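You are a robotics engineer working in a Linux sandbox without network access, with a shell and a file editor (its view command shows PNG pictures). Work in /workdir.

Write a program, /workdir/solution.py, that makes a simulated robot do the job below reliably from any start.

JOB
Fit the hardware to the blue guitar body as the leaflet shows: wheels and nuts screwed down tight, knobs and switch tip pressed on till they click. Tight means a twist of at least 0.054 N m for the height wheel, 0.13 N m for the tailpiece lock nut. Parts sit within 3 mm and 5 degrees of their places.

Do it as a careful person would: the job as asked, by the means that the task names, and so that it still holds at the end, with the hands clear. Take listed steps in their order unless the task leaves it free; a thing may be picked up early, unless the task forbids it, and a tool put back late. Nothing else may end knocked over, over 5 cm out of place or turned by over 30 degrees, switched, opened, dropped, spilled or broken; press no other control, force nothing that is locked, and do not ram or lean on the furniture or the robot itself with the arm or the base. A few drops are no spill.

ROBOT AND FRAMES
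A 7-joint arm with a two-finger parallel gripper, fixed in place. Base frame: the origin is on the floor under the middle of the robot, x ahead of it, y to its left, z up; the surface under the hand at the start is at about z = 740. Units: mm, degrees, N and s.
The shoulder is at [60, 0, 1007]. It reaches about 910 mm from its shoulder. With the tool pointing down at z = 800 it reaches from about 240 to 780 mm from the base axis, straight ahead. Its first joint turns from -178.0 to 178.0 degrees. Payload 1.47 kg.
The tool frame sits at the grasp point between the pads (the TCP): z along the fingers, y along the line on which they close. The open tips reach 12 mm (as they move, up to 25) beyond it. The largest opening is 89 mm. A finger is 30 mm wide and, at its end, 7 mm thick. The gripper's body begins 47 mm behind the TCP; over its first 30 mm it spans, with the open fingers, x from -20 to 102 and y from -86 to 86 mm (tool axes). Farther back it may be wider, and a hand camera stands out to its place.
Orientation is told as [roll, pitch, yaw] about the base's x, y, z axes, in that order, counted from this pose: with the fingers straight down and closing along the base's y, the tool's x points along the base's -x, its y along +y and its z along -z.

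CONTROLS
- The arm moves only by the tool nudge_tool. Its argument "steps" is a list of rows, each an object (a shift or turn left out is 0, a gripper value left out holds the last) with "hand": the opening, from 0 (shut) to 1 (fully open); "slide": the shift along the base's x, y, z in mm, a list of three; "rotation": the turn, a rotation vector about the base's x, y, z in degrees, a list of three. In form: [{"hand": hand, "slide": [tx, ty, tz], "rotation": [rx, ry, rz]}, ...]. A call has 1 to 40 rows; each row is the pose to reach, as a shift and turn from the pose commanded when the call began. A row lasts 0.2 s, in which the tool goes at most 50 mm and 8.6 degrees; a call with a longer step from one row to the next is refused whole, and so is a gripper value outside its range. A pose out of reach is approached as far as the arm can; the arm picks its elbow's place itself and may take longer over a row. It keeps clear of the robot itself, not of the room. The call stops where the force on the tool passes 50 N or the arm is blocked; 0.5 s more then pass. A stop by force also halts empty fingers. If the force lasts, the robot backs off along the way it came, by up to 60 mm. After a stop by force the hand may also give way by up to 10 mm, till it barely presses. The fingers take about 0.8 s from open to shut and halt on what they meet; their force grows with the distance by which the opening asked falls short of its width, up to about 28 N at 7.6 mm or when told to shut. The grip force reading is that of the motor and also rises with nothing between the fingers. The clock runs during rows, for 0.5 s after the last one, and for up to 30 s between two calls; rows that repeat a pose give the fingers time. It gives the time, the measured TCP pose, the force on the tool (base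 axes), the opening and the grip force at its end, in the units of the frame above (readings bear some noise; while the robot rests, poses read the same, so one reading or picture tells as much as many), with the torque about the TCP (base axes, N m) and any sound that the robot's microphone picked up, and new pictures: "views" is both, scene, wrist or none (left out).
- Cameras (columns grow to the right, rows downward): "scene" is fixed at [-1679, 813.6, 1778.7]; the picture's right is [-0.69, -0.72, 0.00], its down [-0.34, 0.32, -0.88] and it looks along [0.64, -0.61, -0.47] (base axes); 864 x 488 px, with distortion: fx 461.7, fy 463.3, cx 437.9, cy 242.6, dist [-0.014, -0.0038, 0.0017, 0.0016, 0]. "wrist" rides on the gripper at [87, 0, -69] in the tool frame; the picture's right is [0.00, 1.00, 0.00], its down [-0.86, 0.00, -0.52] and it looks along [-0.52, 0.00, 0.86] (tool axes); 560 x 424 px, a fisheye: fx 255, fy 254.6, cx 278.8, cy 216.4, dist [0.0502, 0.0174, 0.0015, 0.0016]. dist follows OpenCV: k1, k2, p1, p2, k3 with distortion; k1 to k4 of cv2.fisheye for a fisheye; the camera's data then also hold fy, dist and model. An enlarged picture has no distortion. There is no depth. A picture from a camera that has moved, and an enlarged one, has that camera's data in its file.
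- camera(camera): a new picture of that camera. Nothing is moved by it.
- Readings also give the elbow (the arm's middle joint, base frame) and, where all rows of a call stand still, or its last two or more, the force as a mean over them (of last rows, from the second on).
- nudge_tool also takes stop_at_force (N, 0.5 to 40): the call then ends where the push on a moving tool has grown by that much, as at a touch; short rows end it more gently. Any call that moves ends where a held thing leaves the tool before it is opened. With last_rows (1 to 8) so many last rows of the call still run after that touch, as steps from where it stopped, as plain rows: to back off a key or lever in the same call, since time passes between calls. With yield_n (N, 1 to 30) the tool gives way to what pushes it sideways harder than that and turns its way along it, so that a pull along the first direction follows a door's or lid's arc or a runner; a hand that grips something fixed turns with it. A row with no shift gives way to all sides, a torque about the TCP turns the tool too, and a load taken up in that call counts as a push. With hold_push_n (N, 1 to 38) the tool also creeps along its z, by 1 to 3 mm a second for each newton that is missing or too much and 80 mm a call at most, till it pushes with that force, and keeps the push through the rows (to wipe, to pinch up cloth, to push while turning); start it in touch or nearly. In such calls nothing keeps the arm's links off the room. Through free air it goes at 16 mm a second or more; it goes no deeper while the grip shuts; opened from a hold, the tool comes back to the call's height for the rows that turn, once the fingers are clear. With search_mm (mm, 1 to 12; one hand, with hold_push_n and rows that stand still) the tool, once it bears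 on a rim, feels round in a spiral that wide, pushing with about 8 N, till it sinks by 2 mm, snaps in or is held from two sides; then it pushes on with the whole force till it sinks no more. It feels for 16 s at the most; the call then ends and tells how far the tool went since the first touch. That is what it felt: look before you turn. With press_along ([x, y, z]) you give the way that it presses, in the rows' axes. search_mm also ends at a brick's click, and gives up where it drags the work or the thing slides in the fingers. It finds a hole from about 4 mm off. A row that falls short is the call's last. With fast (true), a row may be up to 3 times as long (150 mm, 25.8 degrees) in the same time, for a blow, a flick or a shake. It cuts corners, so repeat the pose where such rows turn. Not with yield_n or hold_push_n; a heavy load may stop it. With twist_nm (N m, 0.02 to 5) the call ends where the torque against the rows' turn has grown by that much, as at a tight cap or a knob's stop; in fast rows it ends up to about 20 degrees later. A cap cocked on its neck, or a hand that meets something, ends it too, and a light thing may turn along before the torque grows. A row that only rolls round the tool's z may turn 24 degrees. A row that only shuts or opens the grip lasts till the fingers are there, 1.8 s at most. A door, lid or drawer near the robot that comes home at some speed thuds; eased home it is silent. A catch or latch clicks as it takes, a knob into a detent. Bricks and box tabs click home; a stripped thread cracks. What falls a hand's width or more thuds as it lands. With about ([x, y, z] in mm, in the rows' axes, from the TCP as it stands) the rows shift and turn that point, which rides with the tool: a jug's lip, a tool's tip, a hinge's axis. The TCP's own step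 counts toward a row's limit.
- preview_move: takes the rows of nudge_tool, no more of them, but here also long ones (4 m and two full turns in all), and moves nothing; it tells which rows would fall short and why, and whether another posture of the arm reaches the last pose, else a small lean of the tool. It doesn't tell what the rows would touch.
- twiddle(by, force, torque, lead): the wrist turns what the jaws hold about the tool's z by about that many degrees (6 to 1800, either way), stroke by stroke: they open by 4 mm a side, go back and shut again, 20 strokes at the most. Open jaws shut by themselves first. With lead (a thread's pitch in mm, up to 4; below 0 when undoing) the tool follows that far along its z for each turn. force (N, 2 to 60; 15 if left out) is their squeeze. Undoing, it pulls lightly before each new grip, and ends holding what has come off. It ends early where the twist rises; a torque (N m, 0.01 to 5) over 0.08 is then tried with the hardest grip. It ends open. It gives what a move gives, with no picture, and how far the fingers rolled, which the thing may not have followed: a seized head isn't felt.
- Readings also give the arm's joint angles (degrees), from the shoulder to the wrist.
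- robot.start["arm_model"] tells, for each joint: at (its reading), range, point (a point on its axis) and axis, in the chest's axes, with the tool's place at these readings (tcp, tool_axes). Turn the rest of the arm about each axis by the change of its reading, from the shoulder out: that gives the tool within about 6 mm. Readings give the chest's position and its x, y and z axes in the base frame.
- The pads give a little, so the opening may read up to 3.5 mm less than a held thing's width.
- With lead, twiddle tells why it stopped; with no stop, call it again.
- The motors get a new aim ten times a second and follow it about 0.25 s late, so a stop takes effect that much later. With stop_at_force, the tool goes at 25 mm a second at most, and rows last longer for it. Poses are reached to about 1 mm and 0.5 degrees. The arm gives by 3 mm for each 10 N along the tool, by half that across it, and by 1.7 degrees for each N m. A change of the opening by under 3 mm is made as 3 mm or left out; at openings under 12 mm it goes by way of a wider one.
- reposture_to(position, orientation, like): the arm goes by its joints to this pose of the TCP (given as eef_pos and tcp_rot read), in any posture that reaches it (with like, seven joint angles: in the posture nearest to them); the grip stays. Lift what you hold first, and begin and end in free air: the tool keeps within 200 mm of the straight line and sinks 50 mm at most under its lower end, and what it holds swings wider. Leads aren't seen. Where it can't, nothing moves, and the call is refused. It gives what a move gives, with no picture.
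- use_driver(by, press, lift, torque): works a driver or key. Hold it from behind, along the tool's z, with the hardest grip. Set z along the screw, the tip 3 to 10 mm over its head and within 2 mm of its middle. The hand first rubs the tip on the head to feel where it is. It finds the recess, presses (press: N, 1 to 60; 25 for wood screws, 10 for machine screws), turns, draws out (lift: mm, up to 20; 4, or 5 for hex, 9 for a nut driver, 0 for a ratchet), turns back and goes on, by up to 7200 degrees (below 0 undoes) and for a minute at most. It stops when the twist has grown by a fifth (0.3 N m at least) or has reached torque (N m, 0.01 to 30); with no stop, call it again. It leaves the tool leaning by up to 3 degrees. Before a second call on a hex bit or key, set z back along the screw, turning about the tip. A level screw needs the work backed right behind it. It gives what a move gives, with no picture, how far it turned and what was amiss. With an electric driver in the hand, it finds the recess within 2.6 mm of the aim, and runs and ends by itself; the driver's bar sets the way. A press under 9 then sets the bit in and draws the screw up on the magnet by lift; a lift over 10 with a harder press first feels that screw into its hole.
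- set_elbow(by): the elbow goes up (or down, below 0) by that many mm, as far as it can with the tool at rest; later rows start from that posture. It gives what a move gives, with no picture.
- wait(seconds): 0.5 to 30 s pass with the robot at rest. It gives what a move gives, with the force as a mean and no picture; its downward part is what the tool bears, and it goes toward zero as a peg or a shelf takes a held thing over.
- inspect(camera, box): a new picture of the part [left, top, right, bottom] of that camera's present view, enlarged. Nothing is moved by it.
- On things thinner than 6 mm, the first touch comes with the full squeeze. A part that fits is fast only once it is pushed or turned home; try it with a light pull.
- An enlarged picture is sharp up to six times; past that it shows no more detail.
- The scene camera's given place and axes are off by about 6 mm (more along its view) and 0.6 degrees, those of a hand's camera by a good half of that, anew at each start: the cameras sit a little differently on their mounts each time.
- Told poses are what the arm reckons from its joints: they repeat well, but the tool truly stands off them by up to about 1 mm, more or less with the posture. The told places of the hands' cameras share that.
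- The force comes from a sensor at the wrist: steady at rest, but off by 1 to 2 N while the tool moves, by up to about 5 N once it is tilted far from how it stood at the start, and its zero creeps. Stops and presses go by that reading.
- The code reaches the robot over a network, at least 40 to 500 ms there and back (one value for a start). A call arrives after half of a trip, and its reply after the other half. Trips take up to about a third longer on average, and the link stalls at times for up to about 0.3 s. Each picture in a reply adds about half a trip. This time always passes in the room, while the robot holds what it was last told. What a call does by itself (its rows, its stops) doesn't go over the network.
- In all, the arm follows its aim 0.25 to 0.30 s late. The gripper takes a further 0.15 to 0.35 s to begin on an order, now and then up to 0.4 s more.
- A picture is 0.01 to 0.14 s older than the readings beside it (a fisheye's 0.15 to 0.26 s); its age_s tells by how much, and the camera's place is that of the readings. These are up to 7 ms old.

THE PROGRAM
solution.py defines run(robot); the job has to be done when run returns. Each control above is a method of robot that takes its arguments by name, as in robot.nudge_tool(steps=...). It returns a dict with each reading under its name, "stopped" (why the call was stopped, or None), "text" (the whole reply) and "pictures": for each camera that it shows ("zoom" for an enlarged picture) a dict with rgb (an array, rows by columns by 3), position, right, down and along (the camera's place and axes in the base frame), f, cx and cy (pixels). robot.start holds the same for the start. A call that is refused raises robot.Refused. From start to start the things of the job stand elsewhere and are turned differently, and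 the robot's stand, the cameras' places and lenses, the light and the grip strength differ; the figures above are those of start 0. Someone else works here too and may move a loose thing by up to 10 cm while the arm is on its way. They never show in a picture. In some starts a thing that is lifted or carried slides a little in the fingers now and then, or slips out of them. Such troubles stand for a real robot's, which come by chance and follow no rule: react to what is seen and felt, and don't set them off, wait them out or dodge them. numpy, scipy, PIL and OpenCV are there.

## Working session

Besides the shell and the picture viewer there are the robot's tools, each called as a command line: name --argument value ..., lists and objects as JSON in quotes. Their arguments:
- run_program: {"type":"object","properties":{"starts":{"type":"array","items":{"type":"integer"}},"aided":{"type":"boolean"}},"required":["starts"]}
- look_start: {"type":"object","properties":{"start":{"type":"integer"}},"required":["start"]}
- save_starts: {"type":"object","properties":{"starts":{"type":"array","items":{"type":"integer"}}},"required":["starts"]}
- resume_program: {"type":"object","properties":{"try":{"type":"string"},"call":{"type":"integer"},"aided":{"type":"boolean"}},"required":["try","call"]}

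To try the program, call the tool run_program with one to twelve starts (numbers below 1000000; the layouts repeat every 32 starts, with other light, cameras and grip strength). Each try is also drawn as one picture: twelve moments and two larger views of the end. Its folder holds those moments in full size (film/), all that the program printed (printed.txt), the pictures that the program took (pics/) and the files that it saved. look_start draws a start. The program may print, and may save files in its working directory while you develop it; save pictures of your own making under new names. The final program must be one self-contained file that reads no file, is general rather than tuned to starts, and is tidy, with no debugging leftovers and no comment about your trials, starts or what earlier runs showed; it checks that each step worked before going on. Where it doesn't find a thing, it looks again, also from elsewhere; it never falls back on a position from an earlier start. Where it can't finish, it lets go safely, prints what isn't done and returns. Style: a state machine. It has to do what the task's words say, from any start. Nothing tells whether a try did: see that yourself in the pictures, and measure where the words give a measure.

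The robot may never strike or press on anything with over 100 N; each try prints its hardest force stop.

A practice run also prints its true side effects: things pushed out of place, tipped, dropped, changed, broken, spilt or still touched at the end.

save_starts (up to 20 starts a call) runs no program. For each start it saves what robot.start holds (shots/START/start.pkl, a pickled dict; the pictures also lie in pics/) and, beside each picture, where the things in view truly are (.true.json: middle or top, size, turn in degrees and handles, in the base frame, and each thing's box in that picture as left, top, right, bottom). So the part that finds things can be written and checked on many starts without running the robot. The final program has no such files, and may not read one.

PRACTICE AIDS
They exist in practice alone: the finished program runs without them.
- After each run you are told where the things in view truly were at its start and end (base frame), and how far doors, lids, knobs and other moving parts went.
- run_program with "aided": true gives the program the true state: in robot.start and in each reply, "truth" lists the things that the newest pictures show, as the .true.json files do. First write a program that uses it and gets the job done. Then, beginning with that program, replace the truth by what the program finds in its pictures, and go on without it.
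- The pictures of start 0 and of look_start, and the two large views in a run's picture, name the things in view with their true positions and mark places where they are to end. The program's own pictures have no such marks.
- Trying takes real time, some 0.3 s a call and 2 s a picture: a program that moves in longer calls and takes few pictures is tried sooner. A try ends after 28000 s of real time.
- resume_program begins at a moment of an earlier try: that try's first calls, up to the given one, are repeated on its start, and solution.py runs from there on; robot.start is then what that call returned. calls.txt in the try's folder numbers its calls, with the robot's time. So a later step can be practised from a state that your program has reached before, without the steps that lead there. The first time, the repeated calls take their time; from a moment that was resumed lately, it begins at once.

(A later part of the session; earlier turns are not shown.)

```bash
cd /workdir/src && cat e_arm.py f_world.py g_eyes.py h_body.py
```

```text
# ---------------------------------------------------------------- the arm and its hand

FINGERS_DOWN = np.diag([-1.0, 1.0, -1.0])
FULL_OPENING = 88.9
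PAD_SETBACK = 1.5
REST = np.array([0.0, 0, 0, 105, 0, 75, 0])


def tip_reach(opening):
    """How far the finger tips stand beyond the TCP; they swing on links."""
    return math.sqrt(55.0 ** 2 - (opening / 2 - 9) ** 2) - 29.9


def hand_axes(yaw, lean=(0, 0, 0)):
    """Tool axes with the camera's side towards a bearing, then leaned by a rotation vector in degrees."""
    return spin(np.radians(lean)) @ turn(Z, yaw + 180) @ FINGERS_DOWN


def yaw_and_lean(R):
    lean = swing(-Z, R[:, 2])
    return bearing(lean.T @ R[:, 0]), turn_vector(lean)


def hand_boxes(opening):
    """The hand as boxes (low corner, high corner) in tool axes: each finger from its tip up, then the rest."""
    tip, y = tip_reach(opening), opening / 2
    finger = [((-15, y, tip - 40), (15, y + 2, tip - PAD_SETBACK)), ((-16, y + 2, tip - 42), (16, y + 7, tip)),
              ((-9, y + 7, tip - 36), (9, y + 14, tip - 6.5)), ((-18, y + 1, tip - 54), (18, y + 24, tip - 36)),
              ((-18, min(y + 1, 12), -77), (18, y + 41, tip - 50))]
    mirrored = [((low[0], -high[1], low[2]), (high[0], -low[1], high[2])) for low, high in finger]
    rest = [((-20, -48, -77), (102, 48, -47)), ((-54, -58, -150), (106, 58, -77)), ((-46, -46, -290), (46, 46, -150))]
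    return np.array(finger + mirrored + rest, float)


def behind_hand(points, eye, opening):
    """Which points (tool axes) the fingers or the palm hide from an eye."""
    boxes = np.vstack([hand_boxes(opening)[:10], [((-20, -48, -77), (20, 48, -47))]])
    rays = (points - eye)[..., None, :]
    rays = np.where(np.abs(rays) < 1e-9, 1e-9, rays)
    a, b = (boxes[:, 0] - eye) / rays, (boxes[:, 1] - eye) / rays
    enter, leave = np.minimum(a, b).max(-1), np.maximum(a, b).min(-1)
    return ((enter < leave) & (enter < 1) & (leave > 0)).any(-1)


def finger_edges(opening):
    """The sides of the finger ends as the hand's camera sees them, in tool axes."""
    tip, rows = tip_reach(opening), []
    for side in (1, -1):
        for x, y, low, high in ((15, 6.8, -10, -3), (-15, 0.2, -28, -4)):
            faces = (X, side * Y) if x > 0 else (-X, -side * Y)
            rows += [[x, side * (opening / 2 + y), tip + z, *Z, *faces[0], *faces[1], 0] for z in np.linspace(low, high, 15)]
    return Edges(rows)


def box_points(low, high, spacing):
    """Points on the faces of a box."""
    ticks = [np.linspace(a, b, int((b - a) / spacing) + 2) for a, b in zip(low, high)]
    grid = np.stack(np.meshgrid(*ticks), -1).reshape(-1, 3)
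    return grid[(np.isclose(grid, low) | np.isclose(grid, high)).any(1)]


@functools.lru_cache(maxsize=None)
def hand_points(opening):
    """Points on the finger ends, and points on the rest of the hand."""
    boxes = hand_boxes(opening)
    ends = [0, 1, 2, 5, 6, 7]
    return (np.vstack([box_points(*boxes[i], 3.5) for i in ends]),
            np.vstack([box_points(*box, 14) for i, box in enumerate(boxes) if i not in ends]))


class Trouble(Exception):
    """A step did not work as planned."""


class Arm:
    """Moves the tool, and knows which poses the joints allow."""

    def __init__(self, robot):
        self.robot = robot
        model = robot.start["arm_model"]
        chest = Pose(robot.start["chest position"], np.array(robot.start["chest axes"]).T)
        self.zero, self.limits = np.array(model["at"]), np.array(model["range"])
        self.points, self.axes = chest @ np.array(model["point"]), unit(np.array(model["axis"]) @ chest.R.T)
        self.shoulder = self.points[1]
        self.bias, self.clicks = np.zeros(3), 0
        self.note(robot.start, Pose())
        self.home = self.tool

    def note(self, reply, aim):
        """Takes in a reply. The tool lands within a millimetre of its aim; a larger gap means that the aim has moved."""
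        axes = Rotation.from_euler("xyz", reply["tcp_rot"], degrees=True).as_matrix() @ FINGERS_DOWN
        self.tool = Pose(reply["eef_pos"] - self.bias, axes)
        shift, twist = self.tool.p - aim.p, turn_vector(axes @ aim.R.T)
        shift *= np.where(np.abs(shift) > 1.1, 1, 0.2)
        twist *= 1 if np.abs(twist).max() > 0.7 else 0.2
        self.aim = Pose(aim.p + shift, spin(np.radians(twist)) @ aim.R)
        self.joints = np.array(reply["joint angles"])
        self.opening, self.squeeze = reply["gripper_width"], reply["finger_force"]
        self.force, self.torque = np.array(reply["contact_force"]), np.array(reply["wrist_torque"])
        self.stopped = reply["stopped"]
        self.clicks += any(line.startswith("heard") and ("snap" in line or "click" in line) for line in reply["text"].splitlines())

    def chain(self, joints):
        """The tool's pose, and the joints' points and axes, at given readings."""
        link, points, axes = Pose(), [], []
        for point, axis, change in zip(self.points, self.axes, np.radians(joints - self.zero)):
            points.append(link @ point)
            axes.append(link.R @ axis)
            R = spin(axis * change)
            link = link @ Pose(point - R @ point, R)
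        return link @ self.home, np.array(points), np.array(axes)

    def azimuth(self, point):
        return bearing(point - self.shoulder)

    def roll_of(self, pose):
        """About the last joint's reading for a pose."""
        return wrap(self.azimuth(pose.p - 247 * pose.axis) - yaw_and_lean(pose.R)[0])

    def posture(self, pose, margin=6.0):
        """Joint readings for a pose with the elbow up and room to spare, or None."""
        if np.linalg.norm(pose.p - 247 * pose.axis - self.shoulder) > 725:
            return None
        q = REST + [self.azimuth(pose.p - 247 * pose.axis), 0, 0, 0, 0, 0, self.roll_of(pose)]
        freedom = np.array([1, 1, 0.02, 1, 1, 1, 1])
        for _ in range(25):
            tool, points, axes = self.chain(q)
            error = np.r_[pose.p - tool.p, 200 * cv2.Rodrigues(pose.R @ tool.R.T)[0].ravel()]
            if np.linalg.norm(error) < 1:
                spare = np.minimum(q - self.limits[:, 0], self.limits[:, 1] - q).min()
                bent = np.linalg.norm(points[5] - self.shoulder) < 647 - 0.4 * margin
                return q if spare > margin and bent and q[5] > 12 else None
            J = np.vstack([np.cross(axes, tool.p - points).T, 200 * axes.T])
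            step = np.degrees(freedom * (J.T @ np.linalg.solve(J * freedom @ J.T + 50 * np.eye(6), error)))
            q += step * min(1, 25 / np.abs(step).max())
        return None

    def between(self, start, end, share):
        """A pose on the straight way between two, turning the way that the last joint allows."""
        (yaw0, lean0), (yaw1, lean1) = yaw_and_lean(start.R), yaw_and_lean(end.R)
        sweep = wrap(self.azimuth(end.p - 247 * end.axis) - self.azimuth(start.p - 247 * start.axis))
        near = self.joints[6] if start is self.aim else 0
        twist = sweep - self.roll_of(end) + near + wrap(self.roll_of(start) - near)
        if abs(wrap(yaw1 - yaw0)) < 15:
            twist = wrap(yaw1 - yaw0)
        return Pose(start.p + share * (end.p - start.p), hand_axes(yaw0 + share * twist, lean0 + share * (lean1 - lean0)))

    def route(self, goal):
        """Poses close together from the tool to a goal. If the hand has to lean much, each joint turns evenly.

        On a straight way the wrist could come to stand straight, and the arm would then twist itself.
        """
        ends = [self.posture(pose, 0) for pose in (self.aim, goal)] if angle(self.aim.axis, goal.axis) > 20 else [None]
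        if any(joints is None for joints in ends):
            count = int(np.linalg.norm(goal.p - self.aim.p) / 12 + abs(self.roll_of(goal) - self.roll_of(self.aim)) / 8) + 2
            return [self.between(self.aim, goal, i / count) for i in range(count + 1)]
        count = int(np.linalg.norm(goal.p - self.aim.p) / 12 + np.abs(ends[1] - ends[0]).max() / 6) + 2
        return [self.aim, *(self.chain(joints)[0] for joints in np.linspace(*ends, count + 1)[1:-1]), goal]

    def way(self, poses, stride=40.0):
        """Poses a row apart that lead from the tool through the given ones."""
        rows = [self.aim]
        for end in poses:
            start = rows[-1]
            fine = [self.between(start, end, share) for share in np.linspace(0, 1, 5)]
            turned = sum(np.linalg.norm(turn_vector(b.R @ a.R.T)) for a, b in zip(fine, fine[1:]))
            count = math.ceil(max(np.linalg.norm(end.p - start.p) / stride, turned / 7.5, 1))
            rows += [self.between(start, end, (i + 1) / count) for i in range(count)]
        return rows[1:]

    def send(self, poses, opening=None, **options):
        """One call, with a row for each pose."""
        start = self.aim
        rows = [{"slide": (pose.p - start.p).tolist(), "rotation": turn_vector(pose.R @ start.R.T).tolist()} for pose in poses]
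        if opening is not None:
            rows[0]["hand"] = float(np.clip(opening / FULL_OPENING, 0, 1))
        self.note(self.robot.nudge_tool(steps=rows, **options), poses[-1])

    def move(self, *poses, opening=None, stride=40.0):
        """Goes through poses in free air."""
        left = self.way(poses, stride)
        while left:
            count = 1
            while count < min(len(left), 39) and np.linalg.norm(turn_vector(left[count].R @ self.aim.R.T)) < 170:
                count += 1
            goal = left[count - 1]
            self.send(left[:count] + [goal], opening)
            if self.stopped or np.linalg.norm(self.tool.p - goal.p) > 8 or np.linalg.norm(turn_vector(self.tool.R @ goal.R.T)) > 5:
                raise Trouble(f"the arm did not get where it was sent ({self.stopped})")
            left, opening = left[count:], None

    def reach(self, pose):
        """Makes a short move in free air, and makes it again if the tool lands beside the pose."""
        for _ in range(3):
            self.move(pose, stride=3)
            if np.abs(self.tool.p - pose.p).max() < 0.65:
                break
            self.aim = Pose(self.tool.p, self.aim.R)

    def raise_elbow(self):
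        """Rolls of the tool make the elbow sink sideways; this brings it back up."""
        upright = self.posture(self.tool, 0)
        if upright is not None and np.abs(self.joints - upright)[[2, 4]].max() > 20 and abs(self.joints[2]) < 90:
            self.note(self.robot.set_elbow(by=300), self.aim)

    def untangle(self):
        """If the joints have strayed from their usual posture, lifts the hand and turns them back, step by step."""
        self.raise_elbow()
        usual = self.posture(self.tool, 0)
        if usual is not None and np.abs(self.joints - usual).max() < 90:
            return
        with contextlib.suppress(Trouble):
            self.move(Pose([*self.tool.p[:2], max(self.tool.p[2], self.shoulder[2] - 40)], self.tool.R))
        rest = REST + [wrap(self.joints[0] + self.joints[2]), 0, 0, 0, 0, 0, 0]
        raised = np.where([0, 1, 0, 1, 0, 0, 0], rest, self.joints)
        for joints in [*np.linspace(self.joints, raised, 3)[1:], *np.linspace(raised, rest, 6)[1:]]:
            pose = self.chain(joints)[0]
            angles = Rotation.from_matrix(pose.R @ FINGERS_DOWN.T).as_euler("xyz", degrees=True)
            with contextlib.suppress(self.robot.Refused):
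                self.note(self.robot.reposture_to(position=pose.p.tolist(), orientation=angles.tolist(), like=joints.tolist()), pose)

    def grip(self, opening):
        self.send([self.aim] * 3, opening)

    def feel(self, shift, force, stride=1.0, twist=0.0, about=None):
        """Moves by a shift till something pushes back; tells whether it did. twist: degrees about an upright through a point."""
        count = int(np.clip(math.ceil(np.linalg.norm(shift) / stride), 1, 40))
        shares = (np.arange(count) + 1) / count
        about = self.aim.p if about is None else about
        self.send([self.aim.turned(turn(Z, twist * s), about).shifted(shift * s) for s in shares], stop_at_force=force)
        return bool(self.stopped)

    def twiddle(self, **options):
        """Turns what the jaws hold; tells how many degrees the fingers rolled."""
        reply = self.robot.twiddle(**options)
        self.note(reply, self.aim)
        return abs(reply["fingers rolled"])

    def pull_tight(self):
        """Shuts the jaws, rolls them clockwise and opens them again. Tells the greatest twist that was held against them."""
        opening, slack, twists = self.opening, self.torque[2], []
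        self.grip(0)
        for _ in range(8):
            self.send([self.aim.turned(turn(-Z, degrees), self.aim.p) for degrees in (2, 4, 6)])
            twists.append(self.torque[2])
        self.grip(opening)
        note("pull", slack, self.torque[2], twists, self.squeeze)  # DEV
        return max(twists) - np.mean([slack, self.torque[2]])


# ---------------------------------------------------------------- what stands where

MAP_LOW, MAP_SIZE = np.array([-700.0, -400.0]), (1400, 1000)
LEAFLET_HALF, LEAFLET_RISE, LEAFLET_RUN, LEAFLET_DEPTH = 210.0, 265.0, 150.0, 195.0


class Part:
    """A part where it was last seen, or is thought to be.

    fresh: seen from close by and not touched since; fitted: put at its place; fast: screwed tight or clicked home.
    """

    def __init__(self, kind, pose, fresh=False):
        self.kind, self.pose, self.fresh, self.fitted, self.fast = kind, pose, fresh, False, False

    def hides(self, points, eye):
        way = points[:, None] + unit(eye - points)[:, None] * np.arange(1, 70, 1.5)[:, None]
        return (self.kind.distance(self.pose.local(way)) < 0.7).any(1)

    @property
    def centre(self):
        return self.pose @ self.kind.middle


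class Relief:
    """The height of everything, on a millimetre grid that lies along the work board."""

    def __init__(self, board, heights):
        self.board, self.heights, self.grown = board, heights, {0: heights}

    def cells(self, points):
        return self.board.local(points)[..., :2] - MAP_LOW

    def at(self, points, margin=0):
        """The greatest height within a margin of each point; with a margin below zero, the least."""
        if margin not in self.grown:
            disc = cv2.getStructuringElement(cv2.MORPH_ELLIPSE if abs(margin) < 5 else cv2.MORPH_RECT, (2 * abs(margin) + 1,) * 2)
            self.grown[margin] = (cv2.dilate if margin > 0 else cv2.erode)(self.heights, disc)
        cell = np.clip(np.rint(self.cells(points)).astype(int), 0, np.subtract(MAP_SIZE, 1))
        return self.grown[margin][cell[..., 1], cell[..., 0]]

    def clearance(self, points, margin=0):
        return (points[..., 2] - self.at(points, margin)).min(-1)

    def fill(self, outline, height):
        cv2.fillPoly(self.heights, [np.rint(self.cells(outline) * 16).astype(np.int32)], float(height), shift=4)

    def add(self, solid, pose):
        """Raises the relief to a solid's upper side."""
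        hull = pose @ solid.hull()
        planes = ConvexHull(np.column_stack([self.cells(hull), hull[:, 2]])).equations
        low = np.clip(np.floor(self.cells(hull).min(0)).astype(int), 0, MAP_SIZE)
        high = np.clip(np.ceil(self.cells(hull).max(0)).astype(int) + 1, 0, MAP_SIZE)
        patch = self.heights[low[1]:high[1], low[0]:high[0]]
        if patch.size:
            inside = np.zeros(patch.shape, np.uint8)
            cv2.fillConvexPoly(inside, cv2.convexHull(np.rint((self.cells(hull) - low) * 16).astype(np.int32)), 1, shift=4)
            roofs = np.unique(planes[planes[:, 2] > 0.15].round(4), axis=0)
            cells = np.dstack(np.meshgrid(np.arange(low[0], high[0]), np.arange(low[1], high[1])))
            top = (-(cells @ roofs[:, :2].T + roofs[:, 3]) / roofs[:, 2]).min(-1)
            np.maximum(patch, np.where(inside > 0, top, 0), out=patch, casting="unsafe")

    def hides(self, points, eye):
        """Which points have something between them and an eye."""
        rays = unit(eye - points)
        way = points[:, None] + rays[:, None] * np.r_[2:20:1.5, 20:100:4][:, None]
        return (way[..., 2] < self.at(way) - 1.0).any(1)


def level(outline, z=0.0):
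    return np.column_stack([outline, np.full(len(outline), z)])


def rectangle(half, at=(0, 0), z=0.0):
    return level(np.array([(1, 1), (-1, 1), (-1, -1), (1, -1)]) * half + at, z)


class World:
    """The body and the work board (top faces), the leaflet (front edge) and the parts, as last seen.

    Till the leaflet has been seen, it counts as filling the whole strip behind the board.
    """

    def __init__(self, body):
        self.body = body
        self.board = body @ Pose((1, 0, -BODY_HEIGHT))
        self.leaflet, self.leaflet_half = self.board @ Pose((0, BOARD_HALF[1] + 20, -BOARD_HEIGHT)), BOARD_HALF[0]
        self.parts = []
        self.clutter = np.zeros((0, 3))

    @property
    def bench(self):
        return self.board.p[2] - BOARD_HEIGHT

    def parts_on_stands(self):
        """The parts that wait on the board's stands when the job begins."""
        return [Part(kind, self.board @ Pose((*at, STAND_HEIGHT))) for at, kind, _ in STANDS if kind]

    def missing(self, kinds):
        """Those of the kinds of which fewer parts are known than the job needs."""
        return [kind for kind in kinds if sum(part.kind is kind for part in self.parts) < sum(step.kind is kind for step in STEPS)]

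    def add(self, part):
        """Takes in a part that has been seen, in place of any loose one that was thought to lie within it."""
        self.parts = [other for other in self.parts if other.fitted or part.kind.distance(part.pose.local(other.centre)) > 0] + [part]

    def move_body(self, body):
        for part in self.parts:
            if part.fitted:
                part.pose = body @ self.body.inverse() @ part.pose
        self.body = body

    def ground(self):
        """The relief of the broad surfaces alone."""
        return self.relief(self.parts, pins=False)

    def relief(self, without=(), pins=True):
        """Everything but the given parts, with or without the body's fittings and the board's stands."""
        relief = Relief(self.board, np.full(MAP_SIZE[::-1], self.bench, np.float32))
        relief.fill(self.board @ rectangle(np.subtract(BOARD_HALF, 0.5)), self.board.p[2])
        relief.fill(self.body @ level(BODY_OUTLINE), self.body.p[2])
        for at in (NECK_CAVITY, BRIDGE_CAVITY):
            relief.fill(self.body @ rectangle(np.subtract(CAVITY_HALF, 0.5), at), self.body.p[2] - CAVITY_DEPTH)
        for rise in np.arange(0, LEAFLET_RISE + 1, 5.0):
            front = max(rise - 5, 0) * LEAFLET_RUN / LEAFLET_RISE
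            half = (self.leaflet_half + 3, (LEAFLET_DEPTH - front) / 2)
            relief.fill(self.leaflet @ rectangle(half, (0, front + half[1])), self.bench + rise)
        fixtures = [(self.body, at, solids) for at, solids in FITTINGS] + [(self.board, at, solids) for at, _, solids in STANDS]
        for frame, at, solids in fixtures if pins else ():
            for solid in solids:
                relief.add(solid, frame @ Pose((*at, 0)))
        for part in self.parts:
            if part not in without:
                for solid in part.kind.solids:
                    relief.add(solid, part.pose)
        return relief


def behind(relief=None, held=None):
    """Tells which points a view does not show, as the hand, a relief or a held part (in tool axes) is in the way."""
    def hidden(points, view):
        result = view.behind_hand(points)
        if relief:
            result |= relief.hides(points, view.camera.p)
        if held:
            result |= held.hides(view.tool.local(points), view.tool.local(view.camera.p))
        return result
    return hidden


def hand_clearance(relief, tool, opening, margin=1):
    """How far the finger ends stay above things, and the rest of the hand (with more room round it)."""
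    ends, rest = hand_points(round(opening))
    wider = 8 if margin else 3
    return min(relief.clearance(tool @ ends, margin), relief.clearance(tool @ rest, wider) - wider / 2)


# ---------------------------------------------------------------- looking

HEADROOM = 14.0


class Eyes:
    """The hand's camera: where to put it, and its pictures."""

    def __init__(self, robot, arm):
        self.robot, self.arm = robot, arm
        picture = robot.start["pictures"]["wrist"]
        self.lens = {key: picture[key] for key in ("f", "fy", "cx", "cy", "dist")}
        self.size = np.array(picture["rgb"].shape[1::-1])
        self.seat = arm.tool.inverse() @ Pose(picture["position"], np.array([picture[k] for k in ("right", "down", "along")]).T)
        self.mount = Pose()
        self.grip_offset = np.zeros(3)

    def fisheye(self, local):
        """Pixels in the plain picture of points in the camera's axes."""
        off = np.hypot(local[..., 0], local[..., 1])[..., None] + 1e-9
        theta = np.arctan2(off, local[..., 2:])
        bent = theta * (1 + sum(k * theta ** (2 * i + 2) for i, k in enumerate(self.lens["dist"])))
        return local[..., :2] / off * bent * [self.lens["f"], self.lens["fy"]] + [self.lens["cx"], self.lens["cy"]]

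    def in_sight(self, tool, points, opening):
        """The share of points that the camera sees past the hand."""
        local = tool.local(points)
        pixels = self.fisheye(self.seat.local(local))
        inside = (pixels > 12).all(1) & (pixels < self.size - 12).all(1) & (np.linalg.norm(pixels - self.size / 2, axis=1) < 230)
        return (inside & ~behind_hand(local, self.seat.p, opening)).mean()

    def stance(self, relief, eye, points, opening=FULL_OPENING):
        """A tool pose with the camera at eye and the points in sight, or None."""
        outward = np.cross(heading(self.arm.azimuth(eye)), Z)
        now = self.arm.roll_of(self.arm.tool)
        choices = []
        for lean in (0, 15, 30, 45):
            for roll in [now, *range(-150, 151, 15)]:
                R = hand_axes(self.arm.azimuth(eye) - roll, outward * lean)
                tool = Pose(eye - R @ self.seat.p, R)
                seen = self.in_sight(tool, points, opening)
                choices.append((abs(roll - now) + 0.3 * abs(roll) + 5 * lean + 1500 * (1 - seen), seen, tool))
        for _, seen, tool in sorted(choices, key=lambda choice: choice[0]):
            near = np.linalg.norm((tool.p - self.arm.shoulder)[:2]) < 195
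            if seen > 0.6 and not near and hand_clearance(relief, tool, opening, 8) > 12 and self.arm.posture(tool, 12) is not None:
                return tool
        return None

    def shoot(self, points):
        """An enlarged picture round some points, from where the hand is."""
        pixels = self.fisheye((self.arm.tool @ self.seat @ self.mount).local(points))
        middle, half = (pixels.max(0) + pixels.min(0)) / 2, max(np.ptp(pixels, axis=0).max() / 2, 40)
        low = np.clip(middle - half, 0, self.size - 40)
        box = np.r_[low, np.clip(middle + half, low + 40, self.size)]
        picture = self.robot.inspect(camera="wrist", box=[int(b) for b in box])["pictures"]["zoom"]
        return View(picture, self.seat, self.mount, self.arm.opening)


def ball(centre, radius):
    return centre + radius * np.vstack([np.eye(3), -np.eye(3), [np.zeros(3)]])


def travel(arm, relief, goal, opening=None, load=None, land=True):
    """Goes up, across and (to land) down to a pose, no higher than the way needs. load: points of a held thing, in tool axes."""
    if abs(arm.joints[2]) > 90 or arm.joints[5] < 0:
        arm.untangle()
    widths = {round(arm.opening), round(arm.opening if opening is None else opening)}

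    def lack(pose):
        clear = min(hand_clearance(relief, pose, width, 8) for width in widths)
        if load is not None:
            clear = min(clear, relief.clearance(pose @ load, 8))
        return max(HEADROOM - clear, 0)

    way = arm.route(goal)
    for pose in way[1:-1]:
        out = (pose.p - arm.shoulder) * [1, 1, 0]
        pose.p += unit(out) * max(215 - np.linalg.norm(out), 0)
    lifts = np.array([lack(pose) for pose in way])
    heights = np.array([pose.p[2] for pose in way]) + lifts
    heights = np.minimum(np.maximum.accumulate(heights), np.maximum.accumulate(heights[::-1])[::-1])
    heights = np.maximum.reduce([heights, np.r_[heights[0], heights[:-1]], np.r_[heights[1:], heights[-1]]])
    way = [Pose([*pose.p[:2], z], pose.R) for pose, z in zip(way, heights)]
    if opening is not None and lifts[0] > 0:
        arm.move(way[0])
    arm.move(*way[:-1:3], way[-1], goal if land else way[-1], opening=opening, stride=40 if load is None else 25)
    arm.raise_elbow()


# ---------------------------------------------------------------- finding the body and truing the camera

ROUGH_BENCH = 740.0


def rough_body(rgb, project):
    """The body's pose to a few millimetres from its blue, and how well it matched (1 at best)."""
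    step, low, z = 5.0, np.array([-500.0, -1000.0]), ROUGH_BENCH + BOARD_HEIGHT + BODY_HEIGHT
    cells = np.dstack(np.meshgrid(np.arange(320), np.arange(400)))
    colour = sample(rgb.astype(np.float32), project(np.dstack([cells * step + low, np.full(cells.shape[:2], z)])))
    blue = (colour[..., 2] - colour[..., 0]) / (colour[..., 2] + colour[..., 0] + 20) > 0.15
    unknown = (colour.max(-1) < 45) | (colour.min(-1) > 190)
    evidence = np.where(blue, 1, np.where(unknown, 0, -1)).astype(np.float32)
    best = (-1.0, None)
    for yaw in range(0, 360, 3):
        inside = np.zeros((105, 105), np.uint8)
        outline = level(BODY_OUTLINE) @ turn(Z, yaw).T
        cv2.fillPoly(inside, [np.rint((outline[:, :2] / step + 52) * 16).astype(np.int32)], 1, shift=4)
        template = 2.0 * inside - cv2.dilate(inside, np.ones((9, 9), np.uint8))
        _, score, _, at = cv2.minMaxLoc(cv2.matchTemplate(evidence, template.astype(np.float32), cv2.TM_CCORR))
        if score / np.abs(template).sum() > best[0]:
            best = (score / np.abs(template).sum(), Pose([*(np.add(at, 52) * step + low), z], turn(Z, yaw)))
    return best[1], best[0]


def calibrate(body, views):
    """Fits the body's pose, at the height it has, and the camera's error on its mount together."""
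    edges, mount = EXACT_EDGES, Pose()
    maps = [EdgeMap(view, 2, round(6 * view.scale(body.p))) for view in views]
    stiffness = 8 / np.r_[20, 20, 0.001, np.radians([0.05, 0.05, 5]), [4] * 3, np.radians([0.5] * 3)] ** 2
    for reach in np.repeat((14, 7, 4, 2, 1, 0.6), (4, 5, 5, 4, 3, 3)):
        off = np.r_[np.zeros(3), np.cross(body.axis, Z), -mount.p, -np.radians(turn_vector(mount.R))]
        H, g = np.diag(stiffness), stiffness * off
        for view, edge_map in zip(views, maps):
            shift = edge_map.best_shift(edges, body) if reach > 2 else np.zeros(2)
            points, normal, gap, found, weight, scale = match_edges(edges, body, view, min(reach, 2), behind(), shift)
            J = np.hstack(edge_equations(points, normal, view, body.p))
            w = trust(gap, found, weight, min(reach, 2), scale) / (1 + (np.linalg.norm(shift) / scale / reach * 2) ** 2) ** 2
            H += J.T @ (J * w[:, None])
            g += J.T @ (w * (gap + normal @ shift))
        step = np.linalg.solve(H, g)
        body = Pose(body.p + step[:3], spin(step[3:6]) @ body.R)
        mount = mount @ Pose(step[6:9], spin(step[9:]))
        for view in views:
            view.camera = view.told @ mount
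    return body, mount


def patch(frame, u, v, z=0.0):
    """A grid of points over ranges of a frame's x and y."""
    return frame @ level(np.dstack(np.meshgrid(np.linspace(*u, 5), np.linspace(*v, 5))).reshape(-1, 2), z)


def leaflet_edge(world, view):
    """The middle of the leaflet's front edge on the bench, from where its paper begins on the green mat; or None."""
    u, v = np.arange(-400, 560, 2.0), np.arange(178, 330, 1.0)
    grid = world.board @ np.dstack([*np.meshgrid(u, v), np.full((len(v), len(u)), -BOARD_HEIGHT)])
    colour = sample(view.rgb, view.project(grid)).astype(float)
    bench = np.median(colour[:20][colour[:20].max(-1) > 0], 0)
    red, green, blue = np.moveaxis(cv2.blur(colour, (3, 1)) / (bench + 1), -1, 0)
    paper = ((blue > 1.0) & (red > 1.1) & (red + blue > 2.14 * green)).astype(np.uint8)
    for operation, size in ((cv2.MORPH_CLOSE, (5, 3)), (cv2.MORPH_OPEN, (3, 7))):
        paper = cv2.morphologyEx(paper, operation, np.ones(size, np.uint8), borderValue=0)
    columns = np.flatnonzero(paper.any(0))
    front = np.column_stack([u[columns], v[paper.argmax(0)[columns]]])
    best = np.zeros(len(front), bool)
    for a, b in zip(front[::4], front[50::4]):
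        on_line = np.abs(np.cross(level(front - a), unit(level([b - a])))[:, 2]) < 2.5
        best = on_line if on_line.sum() > best.sum() and abs(bearing(b - a)) < 20 else best
    front = max(np.split(front[best], np.flatnonzero(np.diff(front[best, 0]) > 90) + 1), key=len)
    if len(front) < 100 or abs(np.ptp(front[:, 0]) - 2 * LEAFLET_HALF) > 40:
        return None
    slope, offset = np.polyfit(*front.T, 1)
    middle = (front[0, 0] + front[-1, 0]) / 2
    return world.board @ Pose((middle, slope * middle + offset, -BOARD_HEIGHT), turn(Z, bearing((1, slope))))
```

```bash
cd /workdir/src && cat i_find.py j_scout.py
```

```text
# ---------------------------------------------------------------- telling the parts

GRID = 2.0
SMALL = 20.0


def unexplained(world, view, middle, half, on_body):
    """The places round a point of the board's frame where a view shows edges or colours that nothing known accounts for."""
    relief, surfaces = world.relief(), world.ground()
    u, v = (np.arange(m - half, m + half, GRID) for m in middle)
    local = level(np.dstack(np.meshgrid(u, v)).reshape(-1, 2))
    points = world.board @ local
    ground = surfaces.at(points)
    points[:, 2] = ground + 3
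    uv = view.project(points)
    limit = np.maximum(ground if on_body else 0, world.board.p[2]) + 1
    free = view.shows(uv) & (relief.at(points, 2) < limit)
    along, back = world.leaflet.local(points)[:, :2].T
    free &= (np.abs(along) > world.leaflet_half + 10) | (back < -6)
    free[free] = ~behind(relief)(points[free], view)
    free = cv2.erode(free.reshape(len(v), len(u)).astype(np.uint8), np.ones((5, 5), np.uint8), borderValue=1)
    strength = sample(EdgeMap(view, 2, 0, [(BOARD_EDGES, world.board)]).maps.max(0).astype(np.float32), uv / 2)
    free *= ((local[:, 1] > BENCH_FRONT + 1) & (np.abs(local[:, 0]) < BENCH_HALF)).reshape(free.shape)
    flat = (free.ravel() > 0) & (surfaces.at(points, 8) == surfaces.at(points, -8))
    odd = off_colour(sample(cv2.blur(view.rgb, (3, 3)), uv), np.where(flat, ground, 0))
    return points[without_lines(free * ((strength > 20) | odd).reshape(free.shape)).ravel() > 0]


def off_colour(colours, surfaces):
    """Which colours differ from the usual one of their surface (a number above zero), other than by shade."""
    colours, odd = np.sqrt(colours + 12.0), np.zeros(len(colours), bool)
    for on in (surfaces == surface for surface in np.unique(surfaces[surfaces > 0])):
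        usual = np.median(colours[on], 0)
        shade = np.clip(colours[on] @ usual / (usual @ usual), 0.3, 1.2)
        odd[on] = np.linalg.norm(colours[on] - shade[:, None] * usual, axis=1) > 2.2
    return odd


def without_lines(marks):
    """A mask without its thin lines. Small outlines are filled first, so that a faint part stays."""
    filled = cv2.morphologyEx(marks, cv2.MORPH_CLOSE, cv2.getStructuringElement(cv2.MORPH_ELLIPSE, (9, 9)), borderValue=0)
    marks, filled = (cv2.morphologyEx(mask, cv2.MORPH_OPEN, np.ones((3, 3), np.uint8), borderValue=0) for mask in (marks, filled))
    _, labels, boxes, _ = cv2.connectedComponentsWithStats(filled)
    return np.where(boxes[labels, 2:4].max(-1) * GRID < 2 * SMALL, filled, marks)


def likeliest_cluster(points):
    """Of the groups of points that hang together, the middle and radius of the one most like a part; or None."""
    if len(points) == 0:
        return None
    cells = np.rint((points[:, :2] - points[:, :2].min(0)) / GRID).astype(int)
    image = np.zeros(cells.max(0) + 1, np.uint8)
    image[tuple(cells.T)] = 1
    count, labels = cv2.connectedComponents(cv2.dilate(image, np.ones((3, 3), np.uint8)))
    best = (0, None)
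    for label in range(1, count):
        group = points[labels[tuple(cells.T)] == label]
        middle, radius = cv2.minEnclosingCircle(group[:, :2].astype(np.float32))
        rank = min(len(group), 2 * radius ** 2) * (1 if radius < 62 else 0.001)
        if radius >= 62:
            middle, radius = group[plan_distance(group[:, :2], middle).argmax(), :2], 50
        if len(group) > 10 and rank > best[0]:
            best = (rank, (np.array([*middle, np.median(group[:, 2])]), radius))
    return best[1]


def resting_axes(kind, slopes):
    """The ways a part may lie; one that is not round lies on a face, level or on one of the slopes (rotations)."""
    if kind.round:
        return [turn(heading(a), tilt) for tilt in np.arange(9) * 22.5
                for a in np.linspace(0, 360, 1 + int(23 * math.sin(math.radians(tilt))), endpoint=False)]
    sweeps = ((0, 180), (90, 180)) if kind in REVERSIBLE else ((0, 180), (90, 360), (180, 180))
    return [slope @ turn(Z, yaw) @ turn(Y, roll)
            for slope in slopes for roll, sweep in sweeps for yaw in np.arange(0, sweep, 200 / kind.half[1])]


def slopes_near(world, spot, radius):
    """Level, and the tilts of a thing that leans on an edge of the board or on what stands on the body."""
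    local = world.board.local(spot)
    if local[2] > BOARD_HEIGHT:
        return [np.eye(3)] + [turn(heading(a), 16) for a in range(0, 360, 60)]
    downhill = [world.board.R[:, k] * np.sign(local[k]) for k in (0, 1) if abs(abs(local[k]) - BOARD_HALF[k]) < radius]
    return [np.eye(3)] + [turn(np.cross(Z, way), tilt) for way in downhill for tilt in (12, 24, 36)]


def has_tint(kind, pose, views):
    colours = []
    for view in views:
        points, centre = projected_edges(kind.edges, pose, view)[0], pose @ kind.middle
        uv = view.project(centre + 0.85 * (points - centre))
        colours.append(sample(view.rgb, uv[view.shows(uv)]).astype(float))
    red, _, blue = np.vstack([*colours, np.zeros((1, 3))]).T
    return kind.tint[0] < np.percentile((red - blue) / (red + blue + 20), 70) <= kind.tint[1]


def match(kind, pose, views, hidden):
    """The share of a part's edges that views show, and the length of edge that this rests on."""
    share, count = agreement(kind.edges, pose, views, hidden, 0.25 + kind.radius / 200)
    return share, count * kind.pitch / len(views)


def settle(world, kind, pose, views, hidden):
    """A part at a pose that fits the views: the right way up if either will do; level, and on what bears it, if it nearly is."""
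    outward = unit((pose.p - world.board.p) * [1, 1, 0])
    if kind in REVERSIBLE and pose.axis @ (Z + 0.4 * outward) < 0:
        pose = pose.turned(turn(pose.R[:, 1], 180), pose @ kind.middle)
    centre = pose @ kind.middle
    rise = world.ground().at(centre) + TIP_LYING_HEIGHT - centre[2]
    if kind is SWITCH_TIP and abs(angle(pose.axis, Z) - TIP_LYING_TILT) < 9 and abs(rise) < 1.5:
        pose = pose.turned(turn(np.cross(Z, pose.axis), TIP_LYING_TILT - angle(pose.axis, Z)), centre).shifted(Z * rise)
    up = Z * np.sign(pose.axis[2])
    if angle(pose.axis, up) < 6:
        pose = pose.turned(swing(pose.axis, up), centre)
        pose = fit_pose(kind.edges, pose, views, (0.7, 0.5, 0.5), (2, 2, 2, 0.01, 0.01, 2), hidden)
        rises = np.array([world.ground().at(centre), world.board.p[2] + STAND_HEIGHT]) - (pose @ kind.hull)[:, 2].min()
        pose = pose.shifted(Z * rises[np.abs(rises) < 1.5].sum())
    return Part(kind, pose, fresh=True)


def refine(kind, pose, views, hidden):
    reaches = [min(reach, max(kind.radius / 6, 2)) for reach in (4, 4, 3, 3, 2, 2, 1.2, 1.2, 0.7, 0.5, 0.5)]
    return fit_pose(kind.edges, pose, views, reaches, (4, 4, 4, 15, 15, 15), hidden)


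def recognise(world, views, spot, reach, shapes):
    """The part, of one of the shapes, that views show within reach of a spot; or None."""
    ground, pins, hidden = world.ground(), world.relief(world.parts), behind(world.relief(pins=False))
    levels = np.r_[ground.at(ball(spot, 14)), world.relief().at(spot)]
    spot = np.array([*spot[:2], (levels.min() + levels.max()) / 2])
    across, up = np.linspace(-reach, reach, 41), np.linspace(-1, 1, 15) * (np.ptp(levels) / 2 + 1.5)
    offsets = np.stack(np.meshgrid(across, across, up), -1).reshape(-1, 3)
    maps, lookups = [], []
    for view in views:
        cells = np.rint((view.project(spot + offsets) - view.project(spot)) / 4).astype(int)
        maps.append(EdgeMap(view, 4, np.abs(cells).max(), [(BOARD_EDGES, world.board)]))
        lookups.append((cells + maps[-1].span) @ [1, 2 * maps[-1].span + 1])
    best = (0, None, None)
    for kinds in shapes:
        kind, guesses, tried = kinds[0], [], []
        for R in resting_axes(kind, slopes_near(world, spot, kind.radius)):
            pose = Pose(spot - R @ kind.middle - Z * ((kind.hull - kind.middle) @ R[2]).min(), R)
            scores = sum(m.scores(kind.edges, pose).ravel()[lookup] for m, lookup in zip(maps, lookups))
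            guesses.append((scores.max(), pose.shifted(offsets[scores.argmax()])))
        for _, pose in sorted(guesses, key=lambda guess: -guess[0])[:60]:
            if sum(angle(pose.axis, axis) < 50 for axis in tried) > 3:
                continue
            tried.append(pose.axis)
            pose = refine(kind, pose, views, hidden)
            share, length = match(kind, pose, views, hidden)
            merit = (share - 0.3) * length * (0.7 if kind is BRIDGE and pose.axis[2] < -0.5 else 1)
            taken = any(part.kind.distance(part.pose.local(pose @ kind.middle)) < 0 for part in world.parts)
            taken |= kind not in REVERSIBLE and pose.axis[2] < 0.5 and pins.clearance(pose @ kind.middle[None]) < 0
            if merit > best[0] and share > 0.45 and not taken and ground.clearance(pose @ kind.hull, -3) > -3.5:
                named = [k for k in kinds if has_tint(k, pose, views)]
                best = (merit, named[0], pose) if named else best
    merit, kind, pose = best
    return settle(world, kind, pose, views, hidden) if kind and merit > 1.2 * kind.radius else None


def follow(edges, pose, view, search, slack, hidden, axes=np.eye(3)):
    """Fits a shape to one view, first looking for it up to search mm aside. Gives its pose and the share of edges met."""
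    scale = view.scale(pose.p)
    shift = EdgeMap(view, 3, math.ceil(search * scale / 3)).best_shift(edges, pose, hidden)
    guess = pose.shifted(view.on_level(view.project(pose.p) + shift, pose.p[2]) - pose.p)
    fits = [fit_pose(edges, start, [view], (1.5, 1.2, 0.8, 0.5, 0.5), slack, hidden, axes) for start in (pose, guess)]
    shares = [agreement(edges, fit, [view], hidden, 0.35)[0] for fit in fits]
    better = int(shares[1] > 1.15 * shares[0])
    return fits[better], shares[better]


ZONE_HALF = 125.0
NEAR_ZONES = [(180, -105), (390, -105), (390, 105), (180, 105), (-190, 105), (-400, 105), (-400, -105), (-190, -105)]
FAR_ZONES = [(0, -105), (0, 105), (580, -105), (580, 105), (-590, 105), (-590, -105)]


class Scout:
    """Finds out where everything is."""

    def __init__(self, robot, arm, eyes):
        self.robot, self.arm, self.eyes = robot, arm, eyes
        self.world = None

    def look(self, eye, points, relief=None):
        """A view of some points from eye, or None if the camera cannot get there."""
        relief = relief or self.world.relief()
        tool = self.eyes.stance(relief, eye, points, self.arm.opening)
        if tool is None:
            return None
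        try:
            travel(self.arm, relief, tool)
        except Trouble:
            self.arm.untangle()
            return None
        return self.eyes.shoot(points)

    def find_body(self):
        arm, eyes = self.arm, self.eyes
        picture = self.robot.start["pictures"]["wrist"]
        for azimuth in (0, 50, -50, 100, -100, None):
            camera = arm.tool @ eyes.seat
            body, match = rough_body(picture["rgb"], lambda points: eyes.fisheye(camera.local(points)))
            if match > 0.4:
                break
            if azimuth is None:
                raise Trouble("the guitar body is not in sight")
            arm.move(Pose([*arm.tool.p[:2], ROUGH_BENCH + 350], arm.tool.R))
            arm.move(Pose(heading(azimuth) * 400 + Z * (ROUGH_BENCH + 350), hand_axes(azimuth)))
            picture = self.robot.camera(camera="wrist")["pictures"]["wrist"]
        arm.move(Pose([*arm.tool.p[:2], max(arm.tool.p[2], ROUGH_BENCH + 330)], arm.tool.R), opening=FULL_OPENING)
        self.world = World(body)
        view = self.look(body @ (0, 30, 360), patch(body, (-230, 250), (-170, 170)))
        if view is None:
            raise Trouble("the guitar body is out of reach")
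        body, match = rough_body(view.rgb, view.project)
        body = fit_pose(OUTLINE_EDGES, body, [view], (10, 10, 6, 6, 3, 3), (20, 20, 1, 0.05, 0.05, 5), behind())
        self.world = World(body)

    def true_camera(self):
        """Feels the height of the body, then fits the camera's mount to views of the body from all round."""
        arm, eyes, world = self.arm, self.eyes, self.world
        relief, spot = world.relief(), world.body @ (-35, -55, 0)
        above = Pose(spot + Z * (tip_reach(20) + 12), hand_axes(arm.azimuth(spot)))
        travel(arm, relief, above, opening=20)
        fingers = eyes.shoot(arm.tool @ ball(Z * 12, 24))
        if not arm.feel(-Z * 24, 2.0, 0.6):
            raise Trouble("the body's top was not felt")
        body = Pose([*world.body.p[:2], arm.tool.p[2] - tip_reach(arm.opening)], world.body.R)
        arm.move(above)
        views, tools = [], []
        stations = [((-50, 25), (-125, 65), (-45, 95)), ((100, -40), (45, 165), (-140, 50))]
        for (at, *ranges), way in zip(stations, (1, -1)):
            for roll, height in ((-150, 110), (-90, 70), (-30, 110), (30, 70), (90, 110), (150, 70))[::way]:
                spot = body @ (*at, height)
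                travel(arm, relief, Pose(spot, hand_axes(arm.azimuth(spot) - roll)), opening=FULL_OPENING)
                tools.append(arm.tool)
                views.append(eyes.shoot(patch(body, *ranges, 10)))
        seats = [tool.inverse() @ view.told for tool, view in zip(tools, views)]
        eyes.seat = Pose(np.mean([seat.p for seat in seats], 0), Rotation.from_matrix([seat.R for seat in seats]).mean().as_matrix())
        arm.bias = np.mean([tool.p - (view.told @ eyes.seat.inverse()).p for tool, view in zip(tools, views)], 0)
        arm.aim = arm.aim.shifted(-arm.bias)
        body, eyes.mount = calibrate(body, views)
        match = agreement(EXACT_EDGES, body, views, behind())[0]
        if match < 0.45:
            raise Trouble("the body's fittings are not where its outline puts them")
        fingers.camera, fingers.tool = fingers.told @ eyes.mount, fingers.told @ eyes.seat.inverse()
        seen = fit_pose(finger_edges(fingers.opening), fingers.tool, [fingers], (1.5, 1, 0.5, 0.5), (1, 1, 0.01, 0.01, 0.01, 0.01))
        eyes.grip_offset = fingers.tool.local(seen.p) * Y
        self.world = World(body)

    def find_leaflet(self):
        world = self.world
        for u in (90, 0, 180):
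            view = self.look(world.body @ (u, 80, 360), patch(world.board, (u - 290, u + 290), (170, 280), -BOARD_HEIGHT))
            leaflet = view and leaflet_edge(world, view)
            if leaflet:
                world.leaflet, world.leaflet_half = leaflet, LEAFLET_HALF
                break

    def follow_body(self):
        """Looks at the body again, as it may have been moved."""
        world = self.world
        view = self.look(world.body @ (0, 20, 330), patch(world.body, (-300, 300), (-220, 220)))
        if view is None:
            raise Trouble("the guitar body is out of reach")
        rough, share = rough_body(view.rgb, view.project)
        moved = share > 0.4 and plan_distance(rough @ (200, 0, 0), world.body @ (200, 0, 0)) + plan_distance(rough.p, world.body.p) > 20
        body = Pose([*rough.p[:2], world.body.p[2]], rough.R) if moved else world.body
        slack = (20, 20, 0.01, 0.01, 0.01, 5)
        world.move_body(fit_pose(OUTLINE_EDGES, body, [view], (12, 12, 8, 6, 4, 3, 2), slack, behind()))
        views = [self.look(world.body @ (u, v, 220), patch(world.body, (u - 70, u + 70), (v - 70, v + 70))) for u, v in ((-60, 25), (105, -45))]
        hidden = behind(world.relief(pins=False))
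        world.move_body(fit_pose(EXACT_EDGES, world.body, [v for v in views if v], (3, 3, 2, 2, 1, 1, 0.6), slack, hidden))

    def views_round(self, centre, radius, without=()):
        """Close views of a place from three sides, steeper where something is in the way."""
        relief, views = self.world.relief(), []
        others, first = self.world.relief(without, pins=False), yaw_and_lean(self.arm.tool.R)[0]
        rim = np.array([centre + heading(a) * 8 for a in range(0, 360, 45)])
        rim[:, 2] = max(centre[2], others.at(centre))
        for side in (0, 120, 240):
            for aside, up in ((75, 185), (50, 195), (25, 200), (0, 215), (-40, 240)):
                eye = centre + heading(first + side) * aside + Z * up
                view = (aside <= 0 or others.hides(rim, eye).mean() < 0.4) and self.look(eye, ball(centre, radius), relief)
                if view:
                    views.append(view)
                    break
        return views

    def examine(self, spot, size):
        """The part at a spot where something of about a size (radius) lies, or None."""
        small = size < SMALL
        views = self.views_round(spot + Z * (3 if small else 7), 32 if small else 75)
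        shapes = [kinds for kinds in SHAPES if (kinds[0].radius < SMALL or not small)]
        part = recognise(self.world, views, spot, 12 if small else 32, shapes) if len(views) > 1 else None
        if part and not small and part.kind.radius < SMALL:
            return self.examine(part.centre - Z * 3, part.kind.radius)
        return part

    def look_at_stands(self, kind):
        """Looks whether parts of a kind are on their stands."""
        for part in self.world.parts_on_stands():
            if part.kind is kind and self.world.missing([kind]):
                self.world.add(part)
                self.locate(part)

    def locate(self, part):
        """Looks closely at a part that is thought to lie at its pose. Gives it as it is seen, or None."""
        world, kind = self.world, part.kind
        views = self.views_round(part.centre, kind.radius + 20, [part])
        world.parts.remove(part)
        if len(views) < 2:
            return None
        hidden = behind(world.relief(pins=False))
        pose = refine(kind, part.pose, views, hidden)
        if match(kind, pose, views, hidden)[0] > 0.6 and angle(pose.axis, Z) < 5 and has_tint(kind, pose, views):
            found = settle(world, kind, pose, views, hidden)
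        else:
            found = recognise(world, views, part.centre, 20, [[kind]])
        if found:
            world.add(found)
        return found

    def search(self, zones, on_body, kinds):
        """Looks over zones (middles in the board's frame) and examines what shows. Tells whether all of the kinds are found."""
        world, marks, views = self.world, [np.zeros((0, 3))], []
        for u, v in zones:
            points = patch(world.board, (u - ZONE_HALF, u + ZONE_HALF), (max(v - ZONE_HALF, BENCH_FRONT - 20), v + ZONE_HALF))
            for nearer in (1, 0.8, 0.6):
                view = self.look(world.board @ (u * nearer, v * nearer, 300), points)
                if view:
                    views.append(((u, v), view))
                    break
        hidden = behind(world.relief())
        world.board = fit_pose(BOARD_EDGES, world.board, [view for _, view in views], (3, 2, 1), (1, 1, 0.01, 0.001, 0.001, 0.1), hidden)
        marks = np.vstack(marks + [unexplained(world, view, middle, ZONE_HALF, on_body) for middle, view in views])
        world.clutter = marks
        views.clear()
        for _ in range(30):
            cluster = likeliest_cluster(marks)
            if cluster is None or not world.missing(kinds):
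                break
            spot, size = cluster
            radii = [kind.radius for kind in world.missing(kinds)]
            part = self.examine(spot, max(size, min(radii)))
            if not part and 12 < size and max(size, min(radii)) < SMALL < max(radii):
                part = self.examine(spot, SMALL)
            if part:
                world.add(part)
                outline = cv2.convexHull((part.pose @ part.kind.hull)[:, :2].astype(np.float32))
                marks = marks[[cv2.pointPolygonTest(outline, (x, y), True) < -0.6 * part.kind.height - 4 for x, y, _ in marks]]
                world.clutter = marks
            else:
                marks = marks[plan_distance(marks, spot) > size + 1]
        return not world.missing(kinds)
```

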